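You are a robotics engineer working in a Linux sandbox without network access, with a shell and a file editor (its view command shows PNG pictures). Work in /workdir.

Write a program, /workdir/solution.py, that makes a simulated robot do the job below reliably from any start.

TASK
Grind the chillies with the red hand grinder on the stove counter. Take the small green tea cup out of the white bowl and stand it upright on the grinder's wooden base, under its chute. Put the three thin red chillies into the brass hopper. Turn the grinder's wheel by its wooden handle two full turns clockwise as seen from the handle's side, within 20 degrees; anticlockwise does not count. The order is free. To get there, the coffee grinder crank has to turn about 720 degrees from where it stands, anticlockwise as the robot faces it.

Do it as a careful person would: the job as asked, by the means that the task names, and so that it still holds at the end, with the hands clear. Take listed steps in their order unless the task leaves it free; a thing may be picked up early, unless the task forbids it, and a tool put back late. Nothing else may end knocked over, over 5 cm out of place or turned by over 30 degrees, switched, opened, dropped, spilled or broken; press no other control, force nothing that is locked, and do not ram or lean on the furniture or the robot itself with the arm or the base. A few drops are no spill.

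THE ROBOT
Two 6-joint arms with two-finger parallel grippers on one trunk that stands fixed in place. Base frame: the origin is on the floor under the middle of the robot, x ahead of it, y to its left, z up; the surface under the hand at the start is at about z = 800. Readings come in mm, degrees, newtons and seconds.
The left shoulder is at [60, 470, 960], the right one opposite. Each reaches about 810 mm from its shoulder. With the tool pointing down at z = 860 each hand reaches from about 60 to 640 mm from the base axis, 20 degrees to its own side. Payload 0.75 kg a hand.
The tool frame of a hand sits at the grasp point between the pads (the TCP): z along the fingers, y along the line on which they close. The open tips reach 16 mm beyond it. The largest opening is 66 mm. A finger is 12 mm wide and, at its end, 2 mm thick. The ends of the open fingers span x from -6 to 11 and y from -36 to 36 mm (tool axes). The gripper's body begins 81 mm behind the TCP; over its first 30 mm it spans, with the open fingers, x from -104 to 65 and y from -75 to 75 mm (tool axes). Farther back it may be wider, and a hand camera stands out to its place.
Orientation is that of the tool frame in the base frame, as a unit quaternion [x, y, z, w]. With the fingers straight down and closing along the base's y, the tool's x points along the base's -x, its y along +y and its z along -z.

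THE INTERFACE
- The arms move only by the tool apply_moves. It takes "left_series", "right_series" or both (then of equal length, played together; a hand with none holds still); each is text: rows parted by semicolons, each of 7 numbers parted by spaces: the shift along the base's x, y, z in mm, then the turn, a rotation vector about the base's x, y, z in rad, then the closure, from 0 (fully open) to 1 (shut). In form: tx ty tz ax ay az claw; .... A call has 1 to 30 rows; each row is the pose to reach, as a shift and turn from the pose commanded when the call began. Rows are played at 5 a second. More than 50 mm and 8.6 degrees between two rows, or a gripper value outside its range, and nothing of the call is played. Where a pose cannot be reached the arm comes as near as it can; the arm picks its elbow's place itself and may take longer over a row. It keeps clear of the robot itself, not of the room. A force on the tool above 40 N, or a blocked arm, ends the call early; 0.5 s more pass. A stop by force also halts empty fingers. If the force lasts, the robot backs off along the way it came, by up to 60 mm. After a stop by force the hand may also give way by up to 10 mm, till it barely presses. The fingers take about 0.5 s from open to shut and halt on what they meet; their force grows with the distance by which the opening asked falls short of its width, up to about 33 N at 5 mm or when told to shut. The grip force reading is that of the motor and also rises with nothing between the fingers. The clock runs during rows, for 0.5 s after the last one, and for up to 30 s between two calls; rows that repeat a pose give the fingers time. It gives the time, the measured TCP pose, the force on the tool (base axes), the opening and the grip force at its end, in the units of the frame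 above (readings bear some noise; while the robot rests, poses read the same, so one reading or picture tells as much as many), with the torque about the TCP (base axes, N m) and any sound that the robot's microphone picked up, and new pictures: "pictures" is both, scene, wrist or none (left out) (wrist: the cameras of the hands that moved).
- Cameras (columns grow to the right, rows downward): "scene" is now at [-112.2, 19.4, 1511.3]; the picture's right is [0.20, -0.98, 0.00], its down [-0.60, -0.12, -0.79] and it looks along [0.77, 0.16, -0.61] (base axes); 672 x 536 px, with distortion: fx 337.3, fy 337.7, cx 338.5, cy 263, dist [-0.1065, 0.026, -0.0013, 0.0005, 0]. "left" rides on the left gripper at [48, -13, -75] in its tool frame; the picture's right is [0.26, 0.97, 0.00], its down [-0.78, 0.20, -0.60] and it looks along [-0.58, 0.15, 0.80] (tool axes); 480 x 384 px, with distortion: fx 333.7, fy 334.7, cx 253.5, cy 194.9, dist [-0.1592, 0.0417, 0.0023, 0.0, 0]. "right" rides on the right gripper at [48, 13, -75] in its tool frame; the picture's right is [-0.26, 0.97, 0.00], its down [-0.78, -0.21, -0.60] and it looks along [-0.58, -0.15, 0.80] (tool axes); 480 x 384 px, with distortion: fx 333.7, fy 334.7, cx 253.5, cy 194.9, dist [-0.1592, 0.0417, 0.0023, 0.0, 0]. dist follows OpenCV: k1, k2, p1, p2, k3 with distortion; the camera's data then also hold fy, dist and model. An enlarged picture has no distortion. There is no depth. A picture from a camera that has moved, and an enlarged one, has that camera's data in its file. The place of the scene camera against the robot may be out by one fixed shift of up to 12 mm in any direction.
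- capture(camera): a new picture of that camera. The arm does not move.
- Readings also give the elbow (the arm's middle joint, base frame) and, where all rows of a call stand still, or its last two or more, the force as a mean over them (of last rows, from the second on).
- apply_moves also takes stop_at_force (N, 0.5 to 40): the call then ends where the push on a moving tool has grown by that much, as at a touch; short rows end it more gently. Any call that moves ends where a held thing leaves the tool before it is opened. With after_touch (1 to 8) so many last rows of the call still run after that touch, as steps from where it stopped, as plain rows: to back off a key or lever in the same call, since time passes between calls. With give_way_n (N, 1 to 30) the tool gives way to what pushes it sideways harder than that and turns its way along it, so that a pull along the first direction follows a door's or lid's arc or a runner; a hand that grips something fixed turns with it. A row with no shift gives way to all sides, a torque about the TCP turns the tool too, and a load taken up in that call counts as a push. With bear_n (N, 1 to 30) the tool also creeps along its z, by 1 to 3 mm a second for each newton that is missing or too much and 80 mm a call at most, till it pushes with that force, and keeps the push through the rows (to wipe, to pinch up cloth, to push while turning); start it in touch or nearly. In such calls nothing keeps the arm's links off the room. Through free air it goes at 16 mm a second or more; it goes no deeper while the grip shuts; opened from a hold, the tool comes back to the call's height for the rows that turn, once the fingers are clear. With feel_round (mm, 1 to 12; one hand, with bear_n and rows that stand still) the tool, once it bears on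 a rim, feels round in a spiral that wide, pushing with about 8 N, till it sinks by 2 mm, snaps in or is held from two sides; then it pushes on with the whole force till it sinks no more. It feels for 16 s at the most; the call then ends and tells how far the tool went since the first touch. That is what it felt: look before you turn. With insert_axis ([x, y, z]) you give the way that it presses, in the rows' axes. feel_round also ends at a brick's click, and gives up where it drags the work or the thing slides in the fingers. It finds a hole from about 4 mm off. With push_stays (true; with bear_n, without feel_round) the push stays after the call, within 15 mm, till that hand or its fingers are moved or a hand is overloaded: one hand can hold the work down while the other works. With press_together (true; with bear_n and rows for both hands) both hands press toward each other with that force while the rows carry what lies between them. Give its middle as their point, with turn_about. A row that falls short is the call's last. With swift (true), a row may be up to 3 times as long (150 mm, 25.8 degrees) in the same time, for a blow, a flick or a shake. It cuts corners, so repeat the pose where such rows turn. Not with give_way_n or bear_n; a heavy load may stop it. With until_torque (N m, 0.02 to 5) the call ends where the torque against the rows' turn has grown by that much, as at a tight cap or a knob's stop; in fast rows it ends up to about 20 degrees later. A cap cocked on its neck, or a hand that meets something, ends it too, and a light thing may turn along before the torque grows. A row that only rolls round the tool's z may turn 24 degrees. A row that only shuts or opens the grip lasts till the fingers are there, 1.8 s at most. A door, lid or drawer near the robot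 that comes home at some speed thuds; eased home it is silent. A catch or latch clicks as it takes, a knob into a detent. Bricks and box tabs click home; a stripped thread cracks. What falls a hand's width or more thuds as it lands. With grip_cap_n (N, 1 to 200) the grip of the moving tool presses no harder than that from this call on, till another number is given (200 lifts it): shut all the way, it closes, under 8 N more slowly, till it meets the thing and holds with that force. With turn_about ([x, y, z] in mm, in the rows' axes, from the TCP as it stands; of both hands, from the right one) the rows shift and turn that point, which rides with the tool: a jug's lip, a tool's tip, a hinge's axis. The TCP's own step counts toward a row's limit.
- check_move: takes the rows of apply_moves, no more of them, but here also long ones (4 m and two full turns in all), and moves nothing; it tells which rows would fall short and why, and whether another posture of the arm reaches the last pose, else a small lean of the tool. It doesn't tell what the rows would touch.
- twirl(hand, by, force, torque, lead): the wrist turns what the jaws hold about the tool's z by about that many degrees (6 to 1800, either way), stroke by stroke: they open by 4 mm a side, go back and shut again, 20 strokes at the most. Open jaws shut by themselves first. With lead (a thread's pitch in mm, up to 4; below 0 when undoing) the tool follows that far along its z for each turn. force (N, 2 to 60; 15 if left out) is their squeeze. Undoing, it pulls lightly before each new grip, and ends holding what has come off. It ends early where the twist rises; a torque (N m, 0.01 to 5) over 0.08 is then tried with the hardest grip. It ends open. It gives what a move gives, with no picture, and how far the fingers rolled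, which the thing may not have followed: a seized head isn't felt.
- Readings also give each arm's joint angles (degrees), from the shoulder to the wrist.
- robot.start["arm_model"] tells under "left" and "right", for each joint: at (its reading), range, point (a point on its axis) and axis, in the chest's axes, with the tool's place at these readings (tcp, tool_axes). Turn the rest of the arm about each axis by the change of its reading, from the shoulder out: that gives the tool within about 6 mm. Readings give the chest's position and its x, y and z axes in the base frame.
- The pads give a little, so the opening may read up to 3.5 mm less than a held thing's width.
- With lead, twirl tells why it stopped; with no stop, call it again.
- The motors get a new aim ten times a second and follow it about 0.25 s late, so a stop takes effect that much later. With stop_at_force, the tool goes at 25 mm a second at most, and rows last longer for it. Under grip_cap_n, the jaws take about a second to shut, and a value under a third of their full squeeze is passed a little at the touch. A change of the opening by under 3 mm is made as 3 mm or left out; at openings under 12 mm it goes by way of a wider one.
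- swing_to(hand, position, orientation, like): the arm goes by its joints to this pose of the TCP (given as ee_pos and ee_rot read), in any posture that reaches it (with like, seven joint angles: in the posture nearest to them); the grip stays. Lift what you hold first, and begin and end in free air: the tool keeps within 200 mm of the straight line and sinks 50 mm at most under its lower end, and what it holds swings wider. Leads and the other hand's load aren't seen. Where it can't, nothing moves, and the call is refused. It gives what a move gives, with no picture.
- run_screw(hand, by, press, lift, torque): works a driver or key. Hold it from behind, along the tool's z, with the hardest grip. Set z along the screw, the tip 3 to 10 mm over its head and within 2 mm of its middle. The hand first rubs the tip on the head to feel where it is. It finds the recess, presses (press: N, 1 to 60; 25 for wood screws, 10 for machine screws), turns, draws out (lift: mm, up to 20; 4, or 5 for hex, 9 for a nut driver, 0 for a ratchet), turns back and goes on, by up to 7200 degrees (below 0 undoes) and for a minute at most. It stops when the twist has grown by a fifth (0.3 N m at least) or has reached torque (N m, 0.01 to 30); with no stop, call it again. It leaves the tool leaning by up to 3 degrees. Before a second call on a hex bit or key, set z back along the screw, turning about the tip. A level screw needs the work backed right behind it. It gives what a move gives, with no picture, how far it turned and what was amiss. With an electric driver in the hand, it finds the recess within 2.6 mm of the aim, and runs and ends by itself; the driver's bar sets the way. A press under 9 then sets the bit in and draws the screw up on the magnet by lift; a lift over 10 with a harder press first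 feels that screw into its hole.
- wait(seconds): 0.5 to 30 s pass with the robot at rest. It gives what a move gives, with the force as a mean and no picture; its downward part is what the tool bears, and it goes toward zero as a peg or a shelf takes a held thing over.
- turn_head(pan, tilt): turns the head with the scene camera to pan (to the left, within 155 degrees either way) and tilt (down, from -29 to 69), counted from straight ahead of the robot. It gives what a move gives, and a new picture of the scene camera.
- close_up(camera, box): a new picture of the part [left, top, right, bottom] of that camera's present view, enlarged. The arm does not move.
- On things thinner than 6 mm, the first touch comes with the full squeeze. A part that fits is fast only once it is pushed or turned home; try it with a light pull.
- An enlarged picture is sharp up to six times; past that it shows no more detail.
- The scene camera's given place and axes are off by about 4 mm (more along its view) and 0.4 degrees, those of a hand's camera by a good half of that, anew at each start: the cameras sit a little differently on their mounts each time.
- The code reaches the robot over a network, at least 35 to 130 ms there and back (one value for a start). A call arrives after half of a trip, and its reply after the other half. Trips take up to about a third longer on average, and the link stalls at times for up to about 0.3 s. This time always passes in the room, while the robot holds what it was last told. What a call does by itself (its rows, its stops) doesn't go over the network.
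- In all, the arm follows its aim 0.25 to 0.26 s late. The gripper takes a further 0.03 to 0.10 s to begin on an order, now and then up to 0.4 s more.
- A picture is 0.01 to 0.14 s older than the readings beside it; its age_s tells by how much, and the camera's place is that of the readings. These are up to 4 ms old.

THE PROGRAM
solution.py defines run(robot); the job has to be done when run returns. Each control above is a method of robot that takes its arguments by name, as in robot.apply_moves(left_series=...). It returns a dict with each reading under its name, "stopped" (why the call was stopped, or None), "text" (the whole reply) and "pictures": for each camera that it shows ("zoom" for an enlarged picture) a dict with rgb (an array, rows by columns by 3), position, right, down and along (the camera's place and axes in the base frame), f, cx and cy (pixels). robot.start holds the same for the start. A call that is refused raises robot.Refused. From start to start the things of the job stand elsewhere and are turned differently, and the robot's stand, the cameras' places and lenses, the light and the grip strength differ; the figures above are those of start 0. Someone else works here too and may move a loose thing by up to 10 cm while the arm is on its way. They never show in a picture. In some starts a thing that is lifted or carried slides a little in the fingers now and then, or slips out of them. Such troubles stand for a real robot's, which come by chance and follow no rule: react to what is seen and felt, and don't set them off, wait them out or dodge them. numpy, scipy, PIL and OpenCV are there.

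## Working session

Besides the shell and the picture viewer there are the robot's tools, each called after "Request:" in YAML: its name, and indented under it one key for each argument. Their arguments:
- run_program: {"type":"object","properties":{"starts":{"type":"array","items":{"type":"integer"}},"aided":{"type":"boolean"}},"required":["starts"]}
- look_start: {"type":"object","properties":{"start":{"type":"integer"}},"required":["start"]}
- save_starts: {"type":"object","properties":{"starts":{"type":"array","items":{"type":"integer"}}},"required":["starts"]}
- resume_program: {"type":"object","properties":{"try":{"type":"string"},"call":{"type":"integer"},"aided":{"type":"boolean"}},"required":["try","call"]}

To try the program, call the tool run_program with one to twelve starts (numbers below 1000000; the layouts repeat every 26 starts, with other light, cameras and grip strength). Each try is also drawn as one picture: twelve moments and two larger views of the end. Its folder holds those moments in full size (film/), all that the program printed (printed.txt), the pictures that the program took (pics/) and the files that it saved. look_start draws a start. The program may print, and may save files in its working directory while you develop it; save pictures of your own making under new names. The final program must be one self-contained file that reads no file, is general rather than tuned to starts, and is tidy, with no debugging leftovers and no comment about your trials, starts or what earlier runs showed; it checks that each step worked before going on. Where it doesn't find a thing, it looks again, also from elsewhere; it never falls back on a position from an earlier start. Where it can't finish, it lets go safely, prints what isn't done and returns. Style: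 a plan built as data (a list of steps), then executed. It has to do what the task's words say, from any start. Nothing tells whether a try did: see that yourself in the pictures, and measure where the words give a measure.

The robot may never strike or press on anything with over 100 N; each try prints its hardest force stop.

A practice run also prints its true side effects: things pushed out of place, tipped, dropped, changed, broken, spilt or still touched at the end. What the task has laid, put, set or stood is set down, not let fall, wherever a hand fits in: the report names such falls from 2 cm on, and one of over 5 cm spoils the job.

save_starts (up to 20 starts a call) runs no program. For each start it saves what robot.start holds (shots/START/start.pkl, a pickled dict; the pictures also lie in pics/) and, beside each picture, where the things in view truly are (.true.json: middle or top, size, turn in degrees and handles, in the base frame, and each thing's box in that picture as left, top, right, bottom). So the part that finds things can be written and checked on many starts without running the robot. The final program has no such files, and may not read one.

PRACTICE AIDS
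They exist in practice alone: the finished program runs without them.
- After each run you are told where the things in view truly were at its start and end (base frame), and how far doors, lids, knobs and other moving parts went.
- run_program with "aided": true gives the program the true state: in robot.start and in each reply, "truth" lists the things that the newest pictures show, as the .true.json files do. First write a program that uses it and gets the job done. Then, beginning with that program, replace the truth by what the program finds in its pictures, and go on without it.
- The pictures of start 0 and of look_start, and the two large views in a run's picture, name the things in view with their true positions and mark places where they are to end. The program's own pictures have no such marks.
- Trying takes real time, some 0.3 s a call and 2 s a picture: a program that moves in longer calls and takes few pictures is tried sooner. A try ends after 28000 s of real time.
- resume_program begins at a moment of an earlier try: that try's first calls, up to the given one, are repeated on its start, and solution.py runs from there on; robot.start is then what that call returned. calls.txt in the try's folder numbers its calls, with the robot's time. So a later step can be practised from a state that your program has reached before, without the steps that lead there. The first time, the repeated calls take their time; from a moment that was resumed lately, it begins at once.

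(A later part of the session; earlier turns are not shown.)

View /workdir/m0.png

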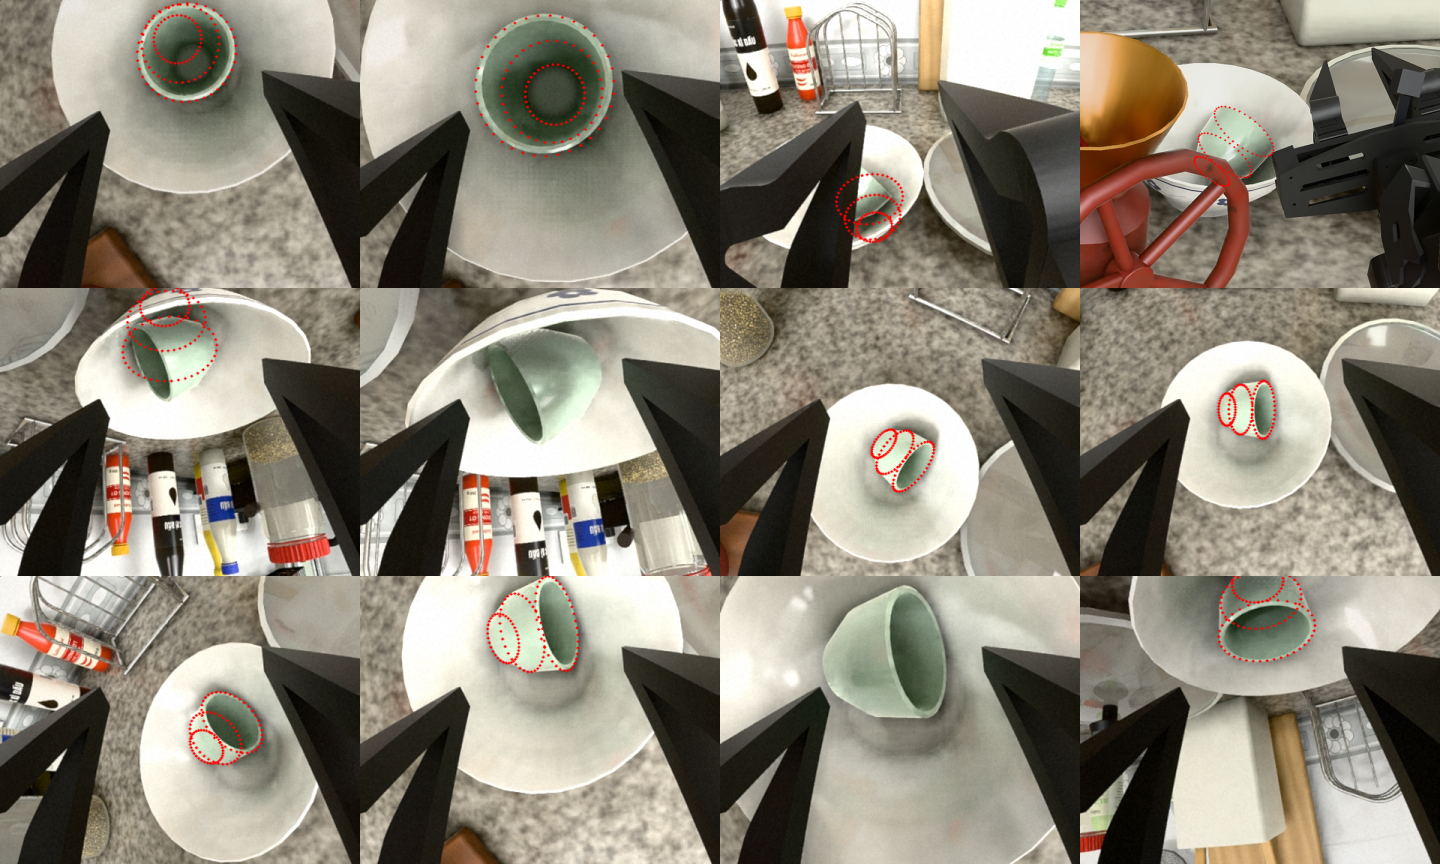

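```bash
cd /workdir; ls; wc -l dev/*.py; cat mk.sh
```

```text
__pycache__
dev
dev_old
dev_v2
e1.py
e2.py
e3.py
e4.py
e5.py
e6.py
e7.py
ed.py
lf.sh
lg.sh
m0.png
m1.png
mk.sh
o1.txt
o2.txt
o_0.txt
o_15.txt
o_18.txt
o_23.txt
o_5.txt
o_6.txt
pics
pn.py
res10.pkl
res4.pkl
rp.py
runs
sheet.py
shots
solution.py
start0
t1.py
t10.py
t11.py
t12.py
t13.py
t14.py
t15.py
t16.py
t17.py
t18.py
t19.py
t2.py
t20.py
t21.py
t22.py
t23.py
t24.py
t25.py
t3.py
t4.py
t5.py
t6.py
t7.py
t8.py
t9.py
    74 dev/a_head.py
   153 dev/b_view.py
   255 dev/c_things.py
   301 dev/d_loose.py
   255 dev/e_arm.py
    29 dev/explore1.py
    21 dev/explore2.py
    16 dev/explore3.py
    31 dev/explore4.py
    35 dev/explore5.py
    16 dev/explore6.py
   340 dev/f_world.py
   195 dev/g_scene.py
   332 dev/h_plan.py
   560 dev/i_job.py
    36 dev/kin.py
    24 dev/load.py
    19 dev/only_crank.py
    65 dev/zdebug.py
  2757 total
cd /workdir; cat dev/[a-z]_*.py > solution.py; [ "$1" = final ] || cat dev/zdebug.py >> solution.py; [ -z "$2" ] || cat dev/$2 >> solution.py; python3 -m py_compile solution.py
```

```bash
cd /workdir; cat dev/a_head.py dev/b_view.py dev/c_things.py
```

```text
"""Grinds the chillies: feeds the hopper, stands the cup under the chute and turns the wheel twice.

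Lengths are in millimetres and angles in degrees, in the robot's base frame."""
import copy

import cv2
import numpy as np
from scipy import ndimage
from scipy.optimize import least_squares
from scipy.spatial.transform import Rotation

COUNTER = 800.0
UP = np.array([0.0, 0.0, 1.0])
HANDS = ("right", "left")


class Trouble(Exception):
    """A step did not come out as it should. The weight tells how much of the step's patience that uses up."""

    def __init__(self, what, weight=1):
        super().__init__(what)
        self.weight = weight


# ---------------------------------------------------------------- geometry

def turn(axis, degrees):
    """Rotation matrices about axis 0, 1 or 2, for one angle or an array of them."""
    a = np.radians(degrees)
    i, j = (axis + 1) % 3, (axis + 2) % 3
    m = np.zeros(np.shape(a) + (3, 3))
    m[..., axis, axis] = 1
    m[..., i, i] = m[..., j, j] = np.cos(a)
    m[..., j, i] = np.sin(a)
    m[..., i, j] = -np.sin(a)
    return m


def pointing(heading, tilt, roll):
    """Tool axes for fingers that lean by tilt from straight down, toward heading."""
    return turn(2, heading) @ turn(1, 180.0 - np.asarray(tilt)) @ turn(2, roll)


def rotvec(matrix):
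    return Rotation.from_matrix(matrix).as_rotvec()


def rotmat(vector):
    return Rotation.from_rotvec(vector).as_matrix()


def wrap(degrees):
    return (degrees + 180.0) % 360.0 - 180.0


def norm(v):
    return np.linalg.norm(v, axis=-1)


def bearing(v):
    return np.degrees(np.arctan2(v[..., 1], v[..., 0]))


def grid(*axes):
    """All combinations of the given values, as one flat array for each."""
    return [g.ravel().astype(float) for g in np.meshgrid(*axes, indexing="ij")]


def ring(centre, radius, count, axis=2):
    a = np.arange(count) * 2 * np.pi / count
    p = np.zeros((count, 3))
    p[:, (axis + 1) % 3], p[:, (axis + 2) % 3] = np.cos(a), np.sin(a)
    return np.asarray(centre, float) + radius * p


# ---------------------------------------------------------------- cameras

class View:
    """A picture together with its camera's place and lens."""

    def __init__(self, picture, arm=None):
        self.arm = arm
        self.rgb = np.ascontiguousarray(picture["rgb"])
        self.position = np.array(picture["position"], float)
        self.axes = Rotation.from_matrix(
            np.array([picture[k] for k in ("right", "down", "along")])).as_matrix()
        self.focal = np.array([picture["f"], picture.get("fy", picture["f"])])
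        self.centre = np.array([picture["cx"], picture["cy"]])
        self.dist = np.array(picture.get("dist", np.zeros(5)), float)
        self.size = np.array(self.rgb.shape[1::-1])

    def project(self, points, position=None, axes=None):
        position = self.position if position is None else position
        d = (points - position) @ (self.axes if axes is None else axes).T
        depth = np.maximum(d[..., 2], 1e-3)
        x, y = d[..., 0] / depth, d[..., 1] / depth
        k1, k2, p1, p2, k3 = self.dist
        r = np.minimum(x * x + y * y, 2.2)
        g = 1 + r * (k1 + r * (k2 + r * k3))
        xy = np.clip(x * y, -2, 2)
        u = x * g + 2 * p1 * xy + p2 * (r + 2 * np.minimum(x * x, r))
        v = y * g + 2 * p2 * xy + p1 * (r + 2 * np.minimum(y * y, r))
        return np.clip(np.stack([u, v], -1) * self.focal + self.centre, -9e3, 9e3)

    def inside(self, pixels, margin=1):
        return ((pixels >= margin) & (pixels <= self.size - 1 - margin)).all(-1)

    def rays(self, pixels):
        flat = (np.asarray(pixels, float).reshape(-1, 1, 2) - self.centre) / self.focal
        xy = cv2.undistortPointsIter(flat, np.eye(3), self.dist, None, None, (3, 20, 1e-7))
        xy = xy.reshape(np.shape(pixels))
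        return np.concatenate([xy, np.ones_like(xy[..., :1])], -1) @ self.axes

    def on_level(self, pixels, height):
        """Where the rays of these pixels meet the level plane at that height."""
        r = self.rays(pixels)
        return self.position + r * ((height - self.position[2]) / np.minimum(r[..., 2:], -1e-3))

    def sample(self, image, pixels):
        p = np.asarray(pixels, np.float32)
        return cv2.remap(image, p[..., 0], p[..., 1], cv2.INTER_LINEAR, borderMode=cv2.BORDER_REPLICATE)

    def touches(self, mask, pixels):
        """Which pixels lie on a mask or right beside it."""
        return self.sample(cv2.dilate(mask, np.ones((5, 5), np.uint8)), pixels) > 0

    def balanced(self):
        """The picture with its colour cast removed and the grey counter scaled to 1."""
        rgb = self.rgb.astype(np.float32) + 2
        soft = cv2.GaussianBlur(rgb, (0, 0), 2)[::4, ::4].reshape(-1, 3)
        soft = soft[(soft.min(1) > 45) & (soft.max(1) < 245) & (soft.max(1) < 1.5 * soft.min(1))]
        return rgb / (np.median(soft, axis=0) if len(soft) > 200 else np.float32(140))


def grain(rgb):
    """The stone's speckle: brightness without shading and without sensor noise."""
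    g = np.log(cv2.cvtColor(rgb, cv2.COLOR_RGB2GRAY).astype(np.float32) + 10)
    return cv2.GaussianBlur(g, (0, 0), 1.0) - cv2.GaussianBlur(g, (0, 0), 5.0)


def level_grid(corner, shape, step=1.0):
    x, y = np.meshgrid(np.arange(shape[1]) * step + corner[0], np.arange(shape[0]) * step + corner[1])
    return np.stack([x, y, np.full_like(x, COUNTER)], -1)


class CounterMap:
    """The counter's top seen from above, one pixel a millimetre.

    Its speckle tells where a hand's camera truly is."""

    HALF = 16

    def __init__(self, centre, reach=620):
        self.corner = np.round(centre[:2]) - reach
        self.rgb = np.zeros((2 * reach, 2 * reach, 3), np.uint8)
        self.known = np.zeros(self.rgb.shape[:2], bool)
        self.grain = None

    def add(self, view):
        pixels = view.project(level_grid(self.corner, self.known.shape))
        rgb = view.sample(view.rgb, pixels)
        fresh = view.inside(pixels, 2) & (~self.known | (self.rgb.max(-1) < 60))
        self.rgb[fresh] = rgb[fresh]
        self.known |= fresh
        self.grain = grain(self.rgb)

    def matches(self, view, search):
        """Pairs of a pixel of the view and the spot of the counter that it shows."""
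        half, height = self.HALF, view.position[2] - COUNTER
        reach = int(np.clip(3.2 * height, 150, 420))
        low = np.clip((view.position[:2] - self.corner - reach).astype(int), 0, None)
        high = np.minimum(low + 2 * reach, self.known.shape[::-1])
        if (high - low).min() < 4 * half or height < 20:
            return np.zeros((0, 2)), np.zeros((0, 3))
        spots = level_grid(self.corner + low, (high - low)[::-1])
        pixels = view.project(spots)
        rgb = view.sample(cv2.GaussianBlur(view.rgb, (0, 0), 0.7), pixels)
        bare = view.inside(pixels) & (rgb.min(-1) > 0.5 * rgb.max(-1)) & (rgb.max(-1) > 42)
        bare &= norm(spots - view.position) < 3.6 * height
        whole = cv2.erode(bare.astype(np.uint8), np.ones((2 * half + 3,) * 2, np.uint8), borderValue=0)
        stride = max(6, int(np.sqrt(whole.sum() / 220)))
        seen, found = grain(rgb), []
        for row, col in np.argwhere(whole[::stride, ::stride]) * stride:
            c, r = low + (col, row) - half - search
            span = 2 * (half + search) + 1
            area = self.grain[max(r, 0):r + span, max(c, 0):c + span]
            if area.shape != (span, span) or not self.known[r + span // 2, c + span // 2]:
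                continue
            patch = seen[row - half:row + half + 1, col - half:col + half + 1]
            score = cv2.matchTemplate(area, patch, cv2.TM_CCOEFF_NORMED)
            _, best, _, (i, j) = cv2.minMaxLoc(score)
            if best > 0.55 and 0 < i < 2 * search and 0 < j < 2 * search:
                shift = [i + peak(score[j, i - 1:i + 2]) - search, j + peak(score[j - 1:j + 2, i]) - search, 0]
                found.append([*pixels[row, col], *(spots[row, col] + shift)])
        found = np.array(found).reshape(-1, 5)
        return found[:, :2], found[:, 2:]

    def locate(self, view, search=45):
        """Moves the view to where the speckle says it is; gives the covariance, or None."""
        first, covariance = (view.position, view.axes), None
        for window in (search, 10, 4):
            pixels, spots = self.matches(view, window)
            if len(spots) >= 14:
                _, good = cv2.findHomography(view.on_level(pixels, COUNTER)[:, :2], spots[:, :2], cv2.RANSAC, 2.5)
                good = np.zeros(len(spots), bool) if good is None else good.ravel() > 0
                pixels, spots = pixels[good], spots[good]
            if len(spots) < 14:
                view.position, view.axes = first
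                return None

            def moved(x):
                return view.position + x[:3], view.axes @ rotmat(np.radians(x[3:])).T

            def misfit(x):
                return np.r_[(view.project(spots, *moved(x)) - pixels).ravel(), x / 30]

            fit = least_squares(misfit, np.zeros(6), loss="soft_l1")
            view.position, view.axes = moved(fit.x)
            covariance = np.linalg.inv(fit.jac.T @ fit.jac) * max(4.0, len(spots) / 12)
        return covariance


def peak(three):
    """How far a parabola's top lies from the middle of three samples."""
    bend = three[0] - 2 * three[1] + three[2]
    return 0.5 * (three[0] - three[2]) / bend if bend < 0 else 0.0


# ---------------------------------------------------------------- shapes

def to_segment(points, a, b):
    a, ab = np.asarray(a, float), np.subtract(b, a)
    t = np.clip((points - a) @ ab / (ab @ ab), 0, 1)
    return norm(points - a - t[..., None] * ab)


def to_block(*gaps):
    """Signed distance to a solid from the distances to its pairs of faces."""
    g = np.stack(gaps, -1)
    return norm(np.maximum(g, 0)) + np.minimum(g.max(-1), 0)


def to_drum(points, centre, radius, top):
    """Signed distance to an upright cylinder that stands on the counter."""
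    return to_block(norm(points[..., :2] - centre[:2]) - radius, points[..., 2] - top)


class Lathe:
    """Signed distance to an upright turned shape, given by its (radius, height) outline."""

    def __init__(self, outline):
        solid = np.zeros((900, 500), np.uint8)
        cv2.fillPoly(solid, [np.int32(2 * np.array(outline) + (0, 100))], 1)
        self.table = (ndimage.distance_transform_edt(1 - solid) - ndimage.distance_transform_edt(solid)) / 2

    def __call__(self, points):
        r, z = 2 * norm(points[..., :2]), 2 * points[..., 2] + 100
        r_in, z_in = np.minimum(r, 499), np.clip(z, 0, 899)
        return self.table[(z_in + 0.5).astype(int), (r_in + 0.5).astype(int)] + np.hypot(r - r_in, z - z_in) / 4


def side_lines(a, b, radius_a, radius_b, eye, count):
    """Points and directions along the two sides of a cone as seen from eye."""
    a, b = np.asarray(a, float), np.asarray(b, float)
    length = norm(b - a)
    axis = (b - a) / length
    sight = eye - a
    across = sight - (sight @ axis) * axis
    c = (radius_a + (radius_b - radius_a) * (sight @ axis) / length) / norm(across)
    if abs(c) > 0.9:
        return np.zeros((0, 6))
    u = across / norm(across)
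    t, lines = (np.arange(count)[:, None] + 0.5) / count, []
    for side in (1, -1):
        n = c * u + side * np.sqrt(1 - c * c) * np.cross(axis, u)
        p, q = a + radius_a * n, b + radius_b * n
        lines.append(np.c_[p + t * (q - p), np.tile((q - p) / norm(q - p), (count, 1))])
    return np.vstack(lines)


def ring_line(centre, radius, count):
    p = ring(centre, radius, count)
    return np.c_[p, np.cross(UP, p - centre) / radius]


def tint(view):
    """Hue in degrees, saturation and brightness of a view."""
    hsv = cv2.cvtColor(cv2.GaussianBlur(view.balanced(), (0, 0), 0.6), cv2.COLOR_RGB2HSV)
    return wrap(hsv[..., 0]), hsv[..., 1], hsv[..., 2]


def fit_edges(view, outline, guess, spread, windows=(12, 6, 3, 3), shade=0.25):
    """Refines the numbers of a model until its outline lies on the picture's edges.

    outline(numbers) gives rows of a point and a direction, and which of them can be seen.
    Gives the numbers and the share of the outline that met an edge."""
    log = np.log(cv2.GaussianBlur(view.rgb, (0, 0), 0.7).astype(np.float32) + 14)
    colour = log - (1 - shade) * log.mean(-1, keepdims=True)
    numbers, share = np.array(guess, float), 0.0
    for window in windows:
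        lines, seen = outline(numbers)
        pixels = view.project(lines[:, :3])
        along = view.project(lines[:, :3] + 0.5 * lines[:, 3:]) - pixels
        normal = along[:, ::-1] * (1, -1) / (norm(along)[:, None] + 1e-9)
        seen = seen & view.inside(pixels, 3)
        if seen.sum() < 10:
            return numbers, 0.0
        steps = np.arange(-2 * window - 2, 2 * window + 3) / 2
        strip = pixels[:, None] + steps[:, None] * normal[:, None]
        side = normal[:, None, ::-1] * (1.2, -1.2)
        profile = sum(view.sample(colour, strip + k * side) for k in (-1, 0, 1)) / 3
        slope = norm(profile[:, 2:] - profile[:, :-2])
        score = slope * np.exp(-0.5 * (steps[1:-1] / window) ** 2)
        best = score[:, 1:-1].argmax(1) + 1
        offset = steps[1:-1][best] + np.clip([peak(s[i - 1:i + 2]) for s, i in zip(slope, best)], -1, 1) / 2
        strong = seen & (slope[np.arange(len(best)), best] > 0.035)
        target = pixels + offset[:, None] * normal

        def misfit(x):
            moved = outline(x, False)[0][:, :3]
            if len(moved) != len(lines):
                moved = lines[:, :3]
            gap = ((view.project(moved) - target) * normal).sum(1)[strong]
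            return np.r_[gap, (x - guess) / spread]

        fit = least_squares(misfit, numbers, loss="cauchy", f_scale=max(0.7, window / 5), max_nfev=12)
        numbers, share = fit.x, (np.abs(fit.fun[:-len(guess)]) < 1.5).sum() / seen.sum()
    return numbers, share


# ---------------------------------------------------------------- the grinder

class Grinder:
    """The grinder. Its own x points along the handle, its -y along the chute.

    The wheel's angle counts clockwise as seen from the handle's side, and is None until it has been read."""

    BASE = np.array([70.0, 100.0, 18.0])
    COLUMN = np.array([0.0, 30.0, 0.0])
    BODY = [(40, 18), (21, 52), (21, 130), (42, 140), (42, 176), (28, 190)]
    THROAT, RIM = (25.0, 191.0), (58.0, 271.0)
    CHUTE = [(0, -5, 154), (0, -39, 149), (0, -53, 138)]
    CUP_SPOT = np.array([0.0, -52.0, 18.0])
    HUB, CRANK, GRIP = np.array([56.0, 30.0, 162.0]), 85.0, 96.0
    ROUNDED = 0.99
    SHAPE = Lathe([(0, 18)] + BODY + [THROAT, RIM, (55, 271), (26, 202), (0, 202)])

    def __init__(self, x, y, yaw, angle=None):
        self.origin, self.yaw, self.angle = np.array([x, y, COUNTER]), yaw, angle
        self.axes = turn(2, yaw)

    def world(self, points):
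        return self.origin + np.asarray(points, float) @ self.axes.T

    def local(self, points):
        return (points - self.origin) @ self.axes

    def crank(self, angle, x):
        """The handle's axis at x, in own axes."""
        a = np.radians(angle)
        x, a = np.broadcast_arrays(x, a)
        return np.stack([x, self.HUB[1] - self.CRANK * np.cos(a), self.HUB[2] + self.CRANK * np.sin(a)], -1)

    def over_board(self, points):
        return (np.abs(self.local(points)) < self.BASE)[..., :2].all(-1)

    def moved(self, shift, twist):
        """The same grinder after its column has been shifted and twisted."""
        origin = self.world(self.COLUMN) + shift - turn(2, self.yaw + twist) @ self.COLUMN
        return Grinder(*origin[:2], self.yaw + twist, self.angle)

    def to_handle(self, p):
        if self.angle is None:
            off = np.abs(norm((p - self.HUB)[..., 1:]) - self.CRANK)
        else:
            off = norm((p - self.crank(self.angle, 0.0))[..., 1:])
        return to_block(off - 12, np.abs(p[..., 0] - self.GRIP) - 32)

    def to_frame(self, p):
        """Distance of points in own axes to all that does not turn."""
        d = np.minimum(self.SHAPE(p - self.COLUMN), to_block(*np.moveaxis(np.abs(p) - self.BASE, -1, 0)))
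        for a, b in zip(self.CHUTE, self.CHUTE[1:]):
            d = np.minimum(d, to_segment(p, a, b) - 13.5)
        return d

    def to_wheel(self, p, solid=True):
        d = p - self.HUB
        r = norm(d[..., 1:]) - self.CRANK
        return np.hypot(np.maximum(r, 0) if solid else r, d[..., 0]) - 7.5

    def distance(self, points, handle=True):
        p = self.local(points)
        d = np.minimum(self.to_frame(p), self.to_wheel(p))
        return np.minimum(d, self.to_handle(p)) if handle else d

    def hides(self, points, eye, margin=-0.8, start=5.0):
        """Which of the points the grinder hides from eye."""
        sight = eye - points
        steps = np.arange(start, 420, 3.0)[:, None] / norm(sight)[:, None, None]
        p = self.local(points[:, None] + np.minimum(steps, 1) * sight[:, None])
        d = np.minimum(np.minimum(self.to_frame(p), self.to_wheel(p, False)), self.to_handle(p))
        return d.min(1) < margin

    def outline(self, eye, check=True):
        """The edges that stand out in a picture taken from eye."""
        e = self.local(eye)
        parts = [ring_line(self.COLUMN + UP * self.RIM[1], self.RIM[0], 48),
                 ring_line(self.COLUMN + UP * self.BODY[0][1], self.BODY[0][0], 24)]
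        for (r0, z0), (r1, z1) in [self.BODY[1:3], self.BODY[3:5], (self.THROAT, self.RIM)]:
            parts.append(side_lines(self.COLUMN + UP * z0, self.COLUMN + UP * z1, r0, r1, e, 8))
        for axis, side in ((0, 1), (0, -1), (1, 1), (1, -1)):
            line = np.zeros((20, 6))
            line[:, axis], line[:, 4 - axis] = side * self.BASE[axis], 1
            line[:, 1 - axis] = np.linspace(-0.92, 0.92, 20) * self.BASE[1 - axis]
            line[:, 2] = 0.8 if side * e[axis] > self.BASE[axis] else self.BASE[2] - 0.8
            parts.append(line)
        rim = ring(self.HUB, self.CRANK - 0.7, 36, axis=0)
        along = np.cross([1, 0, 0], rim - self.HUB) / self.CRANK
        out = np.cross(along, e - rim)
        parts += [np.c_[rim + side * 7 * out / norm(out)[:, None], along] for side in (1, -1)]
        lines = np.vstack(parts)
        seen = ~self.hides(self.world(lines[:, :3]), eye) if check else None
        return np.c_[self.world(self.ROUNDED * lines[:, :3]), lines[:, 3:] @ self.axes.T], seen


def grinder_colours(view):
    """How red, how brassy and how wooden each pixel is."""
    hue, sat, val = tint(view)
    rich = np.clip((sat - 0.3) / 0.2, 0, 1) * (val > 0.08)
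    return (rich * (hue > -15) * (hue < 13), rich * (hue > 17) * (hue < 50),
            rich * (hue > 12) * (hue < 36) * (val < 1.6))


def spot_grinder(view):
    """A first guess at the grinder's place and turn from its colours, or None."""
    red, brass, wood = grinder_colours(view)
    plain = 1 - np.maximum(red, brass)

    def share(image, points):
        pixels = view.project(points)
        return (view.sample(image, pixels) * view.inside(pixels)).mean(-1)

    x, y = grid(np.arange(-700, 1000, 8), np.arange(-1200, 1200, 8))
    feet = np.c_[x, y, np.full_like(x, COUNTER)]
    pixels = view.project(feet + UP * 255)
    inside = view.inside(pixels)
    feet = feet[inside][brass[tuple(np.int32(pixels[inside]).T[::-1])] > 0.3][:30000]
    if not len(feet):
        return None
    hopper = np.vstack([ring(UP * 271, 48, 12), ring(UP * 235, 30, 6)])
    body = np.vstack([ring(UP * 150, 26, 6), ring(UP * 25, 20, 6), [UP * 70, UP * 100]])
    score = share(brass, feet[:, None] + hopper) + share(red, feet[:, None] + body)
    score += 0.5 * share(plain, feet[:, None] + ring(UP * 271, 70, 16))
    bx, by = grid([-60, -30, 0, 30, 60], [-90, -65, -40, 70, 90])
    board = np.c_[bx, by, np.full_like(bx, 18)]
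    around = np.array([(s * 88, v, 9) for s in (1, -1) for v in (-90, -45, 0, 45, 90)]
                      + [(v, s * 120, 9) for s in (1, -1) for v in (-60, -20, 20, 60)], float)
    wheel = ring(Grinder.HUB, Grinder.CRANK, 20, axis=0)
    yaws = np.arange(-180, 180, 4.0)
    best = (0.0, None)
    for i in np.argsort(-score)[:14]:
        def at(points):
            return feet[i] + (points - Grinder.COLUMN) @ turn(2, yaws).transpose(0, 2, 1)
        fit = score[i] + share(wood, at(board)) + share(1 - wood, at(around)) + 0.7 * share(red, at(wheel))
        k = fit.argmax()
        if fit[k] > best[0]:
            best = (fit[k], Grinder(*at(np.zeros((1, 3)))[k, 0, :2], yaws[k]))
    return best[1] if best[0] > 3.3 else None


def fit_grinder(view, hidden, guess, lift=0.01):
    """The grinder fitted to a picture, how much too low the camera's height reads, and the quality."""
    def outline(n, check=True):
        lines, seen = Grinder(*n[:3], guess.angle).outline(view.position + UP * n[3], check)
        lines[:, 2] -= n[3]
        return lines, check and seen & (view.sample(hidden, view.project(lines[None, :, :3]))[0] == 0)

    scale = view.focal[0] / norm(view.position - guess.origin)
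    windows = [int(np.clip(w * scale, 3, 22)) for w in (14, 8, 4, 2, 2)]
    n, share = fit_edges(view, outline, [*guess.origin[:2], guess.yaw, 0], np.array([30, 30, 15, lift]), windows)
    return Grinder(*n[:3], guess.angle), n[3], share
```

```bash
cd /workdir; cat dev/d_loose.py
```

```text
def crank_angle(view, hidden, grinder, within):
    """The wheel's angle in a picture, from its wooden handle and its spokes, or None if they are hidden."""
    red, _, wood = grinder_colours(view)
    angles = (grinder.angle or 0.0) + np.arange(-within, within + 0.1, 1.0)
    eye = grinder.local(view.position)
    xs, rs = np.array([76.0, 86, 96, 106, 116, 122]), np.array([9.5, 11.5, 11.5, 11.5, 11.0, 9.0])
    core = grinder.crank(angles[:, None], xs)
    side = np.cross(core - eye, [1, 0, 0])
    side *= rs[:, None] / norm(side)[..., None]
    steps = np.arange(8, 300, 4.0)[:, None]

    def seen(points):
        sight = (eye - points) / norm(eye - points)[..., None]
        p = points[..., None, :] + steps * sight[..., None, :]
        free = np.minimum(grinder.to_frame(p), grinder.to_wheel(p, False)).min(-1) > 1
        return free & view.inside(view.project(grinder.world(points))) & (value(hidden, points) == 0)

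    def value(image, points):
        return view.sample(image, view.project(grinder.world(points)))

    def evidence(image, inner, outer):
        """Colour inside a part that is missing just beside it."""
        return ((value(image, inner) - value(image, outer)) * (seen(inner) & seen(outer))).sum(1)

    score = handle = sum(evidence(wood, core + k * a * side, core + k * b * side)
                         for k in (1, -1) for a, b in ((0.75, 1.25), (0.3, 1.7)))
    for spoke, half in ((0, 7.0), (72, 4.5), (144, 4.5), (216, 4.5), (288, 4.5)):
        out = (grinder.crank(angles + spoke, grinder.HUB[0]) - grinder.HUB)[:, None] / grinder.CRANK
        core = grinder.HUB + out * np.array([32.0, 48, 64])[:, None]
        side = np.cross(core - eye, out)
        side /= norm(side)[..., None]
        score = score + sum(evidence(red, core + k * 0.5 * half * side, core + k * (half + 4) * side) for k in (1, -1))
    score = ndimage.gaussian_filter1d(score, 1.0)
    best = int(score.argmax())
    rivals = score[np.abs(wrap(angles - angles[best])) > 20]
    plain = score[best] > 13 and handle[best] > 5 if within > 35 else score[best] > 7
    if not plain or score[best] < rivals.max(initial=0) + 2 or best in (0, len(angles) - 1):
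        return None
    return angles[best] + peak(score[best - 1:best + 2])


# ---------------------------------------------------------------- cup, bowl and chillies

class Cup:
    """The tea cup: the middle of its foot, and its axis."""

    WALL = [(18.0, 0.0), (27.0, 18.0), (30.0, 45.0)]
    RADIUS, HEIGHT = WALL[-1]

    def __init__(self, foot, axis=UP):
        self.foot, self.axis = np.array(foot, float), np.array(axis, float)
        self.axes = turn(2, bearing(self.axis)) @ turn(1, np.degrees(np.arccos(np.clip(self.axis[2], -1, 1))))

    @property
    def middle(self):
        return self.foot + self.axis * self.HEIGHT / 2

    @property
    def upright(self):
        return self.axis[2] > 0.96

    def hoops(self, count=36):
        return self.foot + np.vstack([ring(UP * z, r, count) for r, z in self.WALL]) @ self.axes.T

    def distance(self, points):
        d = points - self.middle
        along = d @ self.axis
        return to_block(norm(d - along[..., None] * self.axis) - self.RADIUS, np.abs(along) - self.HEIGHT / 2)


def cup_colour(view):
    """Which pixels have the cup's grey green."""
    hue, sat, val = tint(view)
    green = (np.abs(wrap(hue - 140)) < 55) & (sat > 0.075) & (sat < 0.6) & (val > 0.15)
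    return cv2.morphologyEx(green.astype(np.uint8), cv2.MORPH_OPEN, np.ones((3, 3), np.uint8))


def cup_fit(view, green, hidden, guess, free):
    """Fits the cup's outline to the edge of its green patch.

    free is the spread allowed for its place and for its lean; gives the cup and the share of its patch explained."""
    contour = max(cv2.findContours(green, cv2.RETR_EXTERNAL, cv2.CHAIN_APPROX_NONE)[0], key=len)[:, 0]
    contour = contour[view.inside(contour, 2) & (hidden[contour[:, 1], contour[:, 0]] == 0)]
    contour = contour[::1 + len(contour) // 150].astype(float)
    scale = view.focal[0] / norm(guess.middle - view.position)
    if len(contour) < 20:
        return guess, 0.0

    def cup(n):
        axis = rotmat(np.radians(n[3:])) @ guess.axis
        return Cup(guess.middle + n[:3] - axis * Cup.HEIGHT / 2, axis)

    def hull(n):
        return cv2.convexHull(view.project(cup(n).hoops()).astype(np.float32))[:, 0].astype(float)

    def misfit(n):
        corners = hull(n)
        edges = np.roll(corners, -1, 0) - corners
        normal = edges[:, ::-1] * (1, -1) / (norm(edges)[:, None] + 1e-9)
        out = ((contour[:, None] - corners) * normal).sum(-1).max(1) + 0.4
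        return np.r_[np.where(out > 0, out, -np.log1p(np.abs(out))) * min(1.0, 2 / scale), n / free]

    n = np.zeros(6)
    for softness in (6.0, 0.8):
        n = least_squares(misfit, n, loss="cauchy", f_scale=softness, diff_step=None, jac=slopes(misfit),
                          max_nfev=25).x
    drawn = cv2.fillConvexPoly(np.zeros_like(green), np.int32(np.round(hull(n))), 1) > 0
    either = (drawn & (hidden == 0)) | (green > 0)
    return cup(n), (drawn & (green > 0)).sum() / max(either.sum(), 1)


def rim_contrast(view, hidden, tops, axes):
    """How well a cup's bright rim stands out in a view, for each place and set of axes that it may have."""
    light = np.log(cv2.GaussianBlur(view.rgb[..., 1].astype(np.float32), (0, 0), 0.6) + 10)
    circle = ring((0, 0, 0), 1.0, 48) @ np.swapaxes(axes, -1, -2)
    inner, rim, outer = (view.project(tops[:, None] + r * circle) for r in (25.0, 28.5, 32.0))
    seen = view.inside(rim, 3) & (view.sample(hidden, rim) == 0) & (view.sample(hidden, inner) == 0)
    bright = view.sample(light, rim)
    step_in, step_out = bright - view.sample(light, inner), bright - view.sample(light, outer)
    return ((np.clip(step_in, -0.2, 0.2) + np.clip(step_out, 0, 0.1)) * seen).sum(1) / np.maximum(seen.sum(1), 20)


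def rim_fit(view, hidden, guess, reach):
    """Shifts a cup level until its rim lies on the picture's; gives it and the rim's contrast."""
    top, contrast = guess.foot + Cup.HEIGHT * guess.axis, 0.0
    for span, step in ((reach, 1.0), (1.0, 0.25)):
        x, y = grid(*[np.arange(-span, span + 0.01, step)] * 2)
        tops = top + np.c_[x, y, 0 * x]
        score = rim_contrast(view, hidden, tops, guess.axes)
        top, contrast = tops[score.argmax()], score.max()
    return Cup(top - Cup.HEIGHT * guess.axis, guess.axis), contrast


def fallen_fit(view, green, hidden, spot, ground):
    """The cup that best explains a green patch near spot, resting in any attitude; and the quality of the fit.

    ground(points) gives the height of what lies under them."""
    edge, ways = pixels_of(green > cv2.erode(green, None, borderValue=0)), ring((0, 0, 0), 1.0, 32)[:, :2].T
    extent, tips = (edge @ ways).max(0) + 0.5, edge[(edge @ ways).argmax(0)]
    plain = view.inside(tips, 3) & ~view.touches(hidden, tips[None])[0]
    shape, scale = Cup(-UP * Cup.HEIGHT / 2).hoops(20), view.focal[0] / norm(spot - view.position)

    def rated(n):
        """Each row of n holds the middle's x and y, how far it is off the ground, and the lean as a rotation."""
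        axes = rotmat(np.radians(np.c_[n[:, 3:], 0 * n[:, 0]]))
        hoops = n[:, None, :3] + shape @ axes.transpose(0, 2, 1)
        lift = ((ground(hoops) - hoops[..., 2]).max(1) + n[:, 2])[:, None] * UP
        beyond = ((view.project(hoops + lift[:, None]) @ ways).max(1) - extent) / scale
        miss = np.minimum(np.where(plain, np.abs(beyond), np.maximum(-beyond, 0)), 6).mean(1)
        tops = n[:, :3] + lift + axes[..., 2] * Cup.HEIGHT / 2
        open_to_view = ((view.position - tops) * axes[..., 2]).sum(1) > 0.1 * norm(view.position - tops)
        rim = np.where(open_to_view, rim_contrast(view, hidden, tops, axes), 0.1)
        return 10 * rim - miss - (n[:, 2] / 6) ** 2, tops, axes[..., 2]

    chance = np.random.default_rng(0)
    n = np.r_[spot[:2], 0, 0, 0] + chance.uniform(-1, 1, (4000, 5)) * (14, 14, 2, 105, 105)
    for size in 0.75 ** np.arange(10):
        n = n[np.argsort(-rated(n)[0])[:int(15 + 100 * size)]]
        n = np.vstack([n, np.repeat(n, 12, 0) + size * chance.normal(0, (3, 3, 2, 9, 9), (12 * len(n), 5))])
    quality, top, axis = max(zip(*rated(n)), key=lambda fit: fit[0])
    return Cup(top - Cup.HEIGHT * axis, axis), quality * (plain.mean() > 0.45)


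def slopes(function, step=0.15):
    """Coarse differences, for functions that are slightly rough."""
    return lambda n: np.stack([(function(n + d) - function(n - d)) / (2 * step) for d in step * np.eye(len(n))], -1)


def patches(mask, least):
    """The connected patches of a mask that have at least so many pixels, the largest first."""
    count, labels, stats, _ = cv2.connectedComponentsWithStats(mask.astype(np.uint8))
    for i in 1 + np.argsort(-stats[1:, cv2.CC_STAT_AREA])[:12]:
        if stats[i, cv2.CC_STAT_AREA] >= least:
            yield (labels == i).astype(np.uint8)


def pixels_of(mask):
    return np.argwhere(mask)[:, ::-1].astype(float)


class Bowl:
    """The white bowl."""

    RADIUS, HEIGHT, FLOOR = 85.0, 72.0, 14.0
    SHAPE = Lathe([(0, 0), (36, 0), (37, 10), (55, 25), (73, 48), (86, 72), (81, 72), (65, 48), (46, 26),
                   (28, 14), (0, 14)])

    def __init__(self, centre):
        self.centre = np.array([centre[0], centre[1], COUNTER])

    def distance(self, points):
        return self.SHAPE(points - self.centre)

    def hoops(self):
        return np.vstack([ring(self.centre + UP * z, r, 24) for r, z in ((37, 0), (60, 28), (86, 72))])

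    def ground(self, points):
        """The height of its inside under these points."""
        return COUNTER + np.interp(norm((points - self.centre)[..., :2]), (28, 46, 65, 81), (14, 26, 48, 72))

    def holds(self, point):
        return norm((point - self.centre)[:2]) < 60


def fit_bowl(view, near, hidden):
    """The bowl whose rim is seen around that place, or None."""
    def outline(n, check=True):
        lines = ring_line(np.r_[n, COUNTER + Bowl.HEIGHT], Bowl.RADIUS, 60)
        return lines, view.sample(hidden, view.project(lines[None, :, :3]))[0] == 0

    scale = view.focal[0] / norm(near - view.position)
    windows = [int(np.clip(w * scale, 3, 26)) for w in (16, 8, 3)]
    n, share = fit_edges(view, outline, near[:2], np.array([30.0, 30.0]), windows, shade=1.0)
    inner = view.project(ring(np.r_[n, COUNTER + 60], 62, 40)[None])
    _, sat, val = tint(view)
    white = view.sample(np.float32((val > 1.3) & (sat < 0.22)), inner)
    white = white[view.inside(inner) & (view.sample(hidden, inner) == 0)]
    return Bowl(n) if share > 0.3 and len(white) > 5 and white.mean() > 0.45 else None


class Chilli:
    """A chilli that lies flat: its middle, the way from its thick end to its tip, and whether all of it was seen."""

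    RADIUS = 4.5

    def __init__(self, middle, way, whole=True):
        self.middle, self.way, self.whole = np.array(middle, float), np.array(way, float), whole
        self.put_off = 0

    def distance(self, points):
        return to_segment(points, self.middle - 25 * self.way, self.middle + 25 * self.way) - 5


def find_chillies(view, hidden, floor, pieces):
    """The chillies in this view; floor(point) gives the height of what lies under a point.

    A part of one counts where it ends at something that is known to hide it; with pieces, it counts anywhere."""
    hue, sat, val = tint(view)
    red, found = (np.abs(hue) < 13) & (sat > 0.55) & (val > 0.3), []
    ground = ((sat < 0.4) | ((hue > 13) & (hue < 40))) & (val > 0.15)
    count, labels, stats, _ = cv2.connectedComponentsWithStats((red & (hidden == 0)).astype(np.uint8))
    for i in 1 + np.flatnonzero(stats[1:, cv2.CC_STAT_AREA] >= 10):
        patch = (labels == i).astype(np.uint8)
        pixels = pixels_of(patch)
        spots = view.on_level(pixels, floor(view.on_level(pixels.mean(0), COUNTER + 20)) + Chilli.RADIUS)
        away = spots.mean(0) - view.position
        if norm(away) > 4 * -away[2] or np.ptp(spots, axis=0).max() > 85:
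            continue
        scale = view.focal[0] / norm(away)
        way = np.linalg.svd(spots - spots.mean(0), full_matrices=False)[2][0]
        across = np.cross(UP, way)
        along = (spots - spots.mean(0)) @ way
        length = np.ptp(along)
        width = 4 * ((spots @ across).std()) * -away[2] / np.hypot(away[2], away @ across)
        size = 2 * int(2 + 3 * scale) + 1
        border = cv2.dilate(patch, np.ones((size, size), np.uint8)) > cv2.dilate(patch, np.ones((3, 3), np.uint8))
        whole = not (border & (hidden > 0)).any() and view.inside(pixels, 2).all()
        whole, border = (whole and (length > 52 or not pieces)) or length > 57, border & (hidden == 0)
        if not (46 if whole else 14) < length < 80 or not 3.5 < width < 13 + 2 / scale:
            continue
        if not border.any() or ground[border].mean() < 0.8 or np.percentile(sat[patch > 0], 75) < 0.7:
            continue
        ends = spots.mean(0) + np.outer([along.min(), along.max()], way)
        bulk = (norm(spots - view.position) / norm(away)) ** 3
        if np.average(along, weights=bulk) > (along.min() + along.max()) / 2:
            way, ends = -way, ends[::-1]
        blunt = Chilli.RADIUS * abs(away @ way) / -away[2]
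        found.append(Chilli(ends.mean(0) + 0.35 * blunt * way, way, whole))
    return found


def red_lids(view, hidden):
    """The tops of the tall jars, known by their bright red lids."""
    hue, sat, val = tint(view)
    red = cv2.morphologyEx(np.uint8((np.abs(hue) < 13) & (sat > 0.6) & (val > 0.5) & (hidden == 0)),
                           cv2.MORPH_OPEN, np.ones((3, 3), np.uint8))

    def outline(n, check=True):
        top, low = (ring_line(np.r_[n, COUNTER + z], 48.0, 32) for z in (227, 204))
        far = (top[:, :2] - n) @ (n - view.position[:2]) > 0
        lines = np.vstack([top, low])
        return lines, np.r_[far, ~far] & (view.sample(hidden, view.project(lines[None, :, :3]))[0] == 0)

    for patch in patches(red, 60):
        spots = view.on_level(pixels_of(patch), COUNTER + 227)
        if 55 < np.ptp(spots, axis=0).max() < 150 and np.linalg.eigvalsh(np.cov(spots.T))[1] > 64:
            n, share = fit_edges(view, outline, spots.mean(0)[:2], np.array([40.0, 40.0]), (10, 8, 4, 3), shade=0.05)
            if share > 0.55:
                yield np.r_[n, COUNTER + 227]


def red_bottles(view, hidden):
    """The tops of bottles that may stand where the broad red patches of a view begin."""
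    hue, sat, val = tint(view)
    red = cv2.morphologyEx(np.uint8((np.abs(hue) < 13) & (sat > 0.6) & (val > 0.25) & (hidden == 0)),
                           cv2.MORPH_OPEN, np.ones((5, 5), np.uint8))
    for patch in patches(red, 40):
        away = (view.on_level(pixels_of(patch), COUNTER) - view.position)[:, :2]
        front = away[norm(away) < norm(away).min() + 15].mean(0)
        yield np.r_[view.position[:2] + front * (1 + 38 / norm(front)), COUNTER + 245]
```

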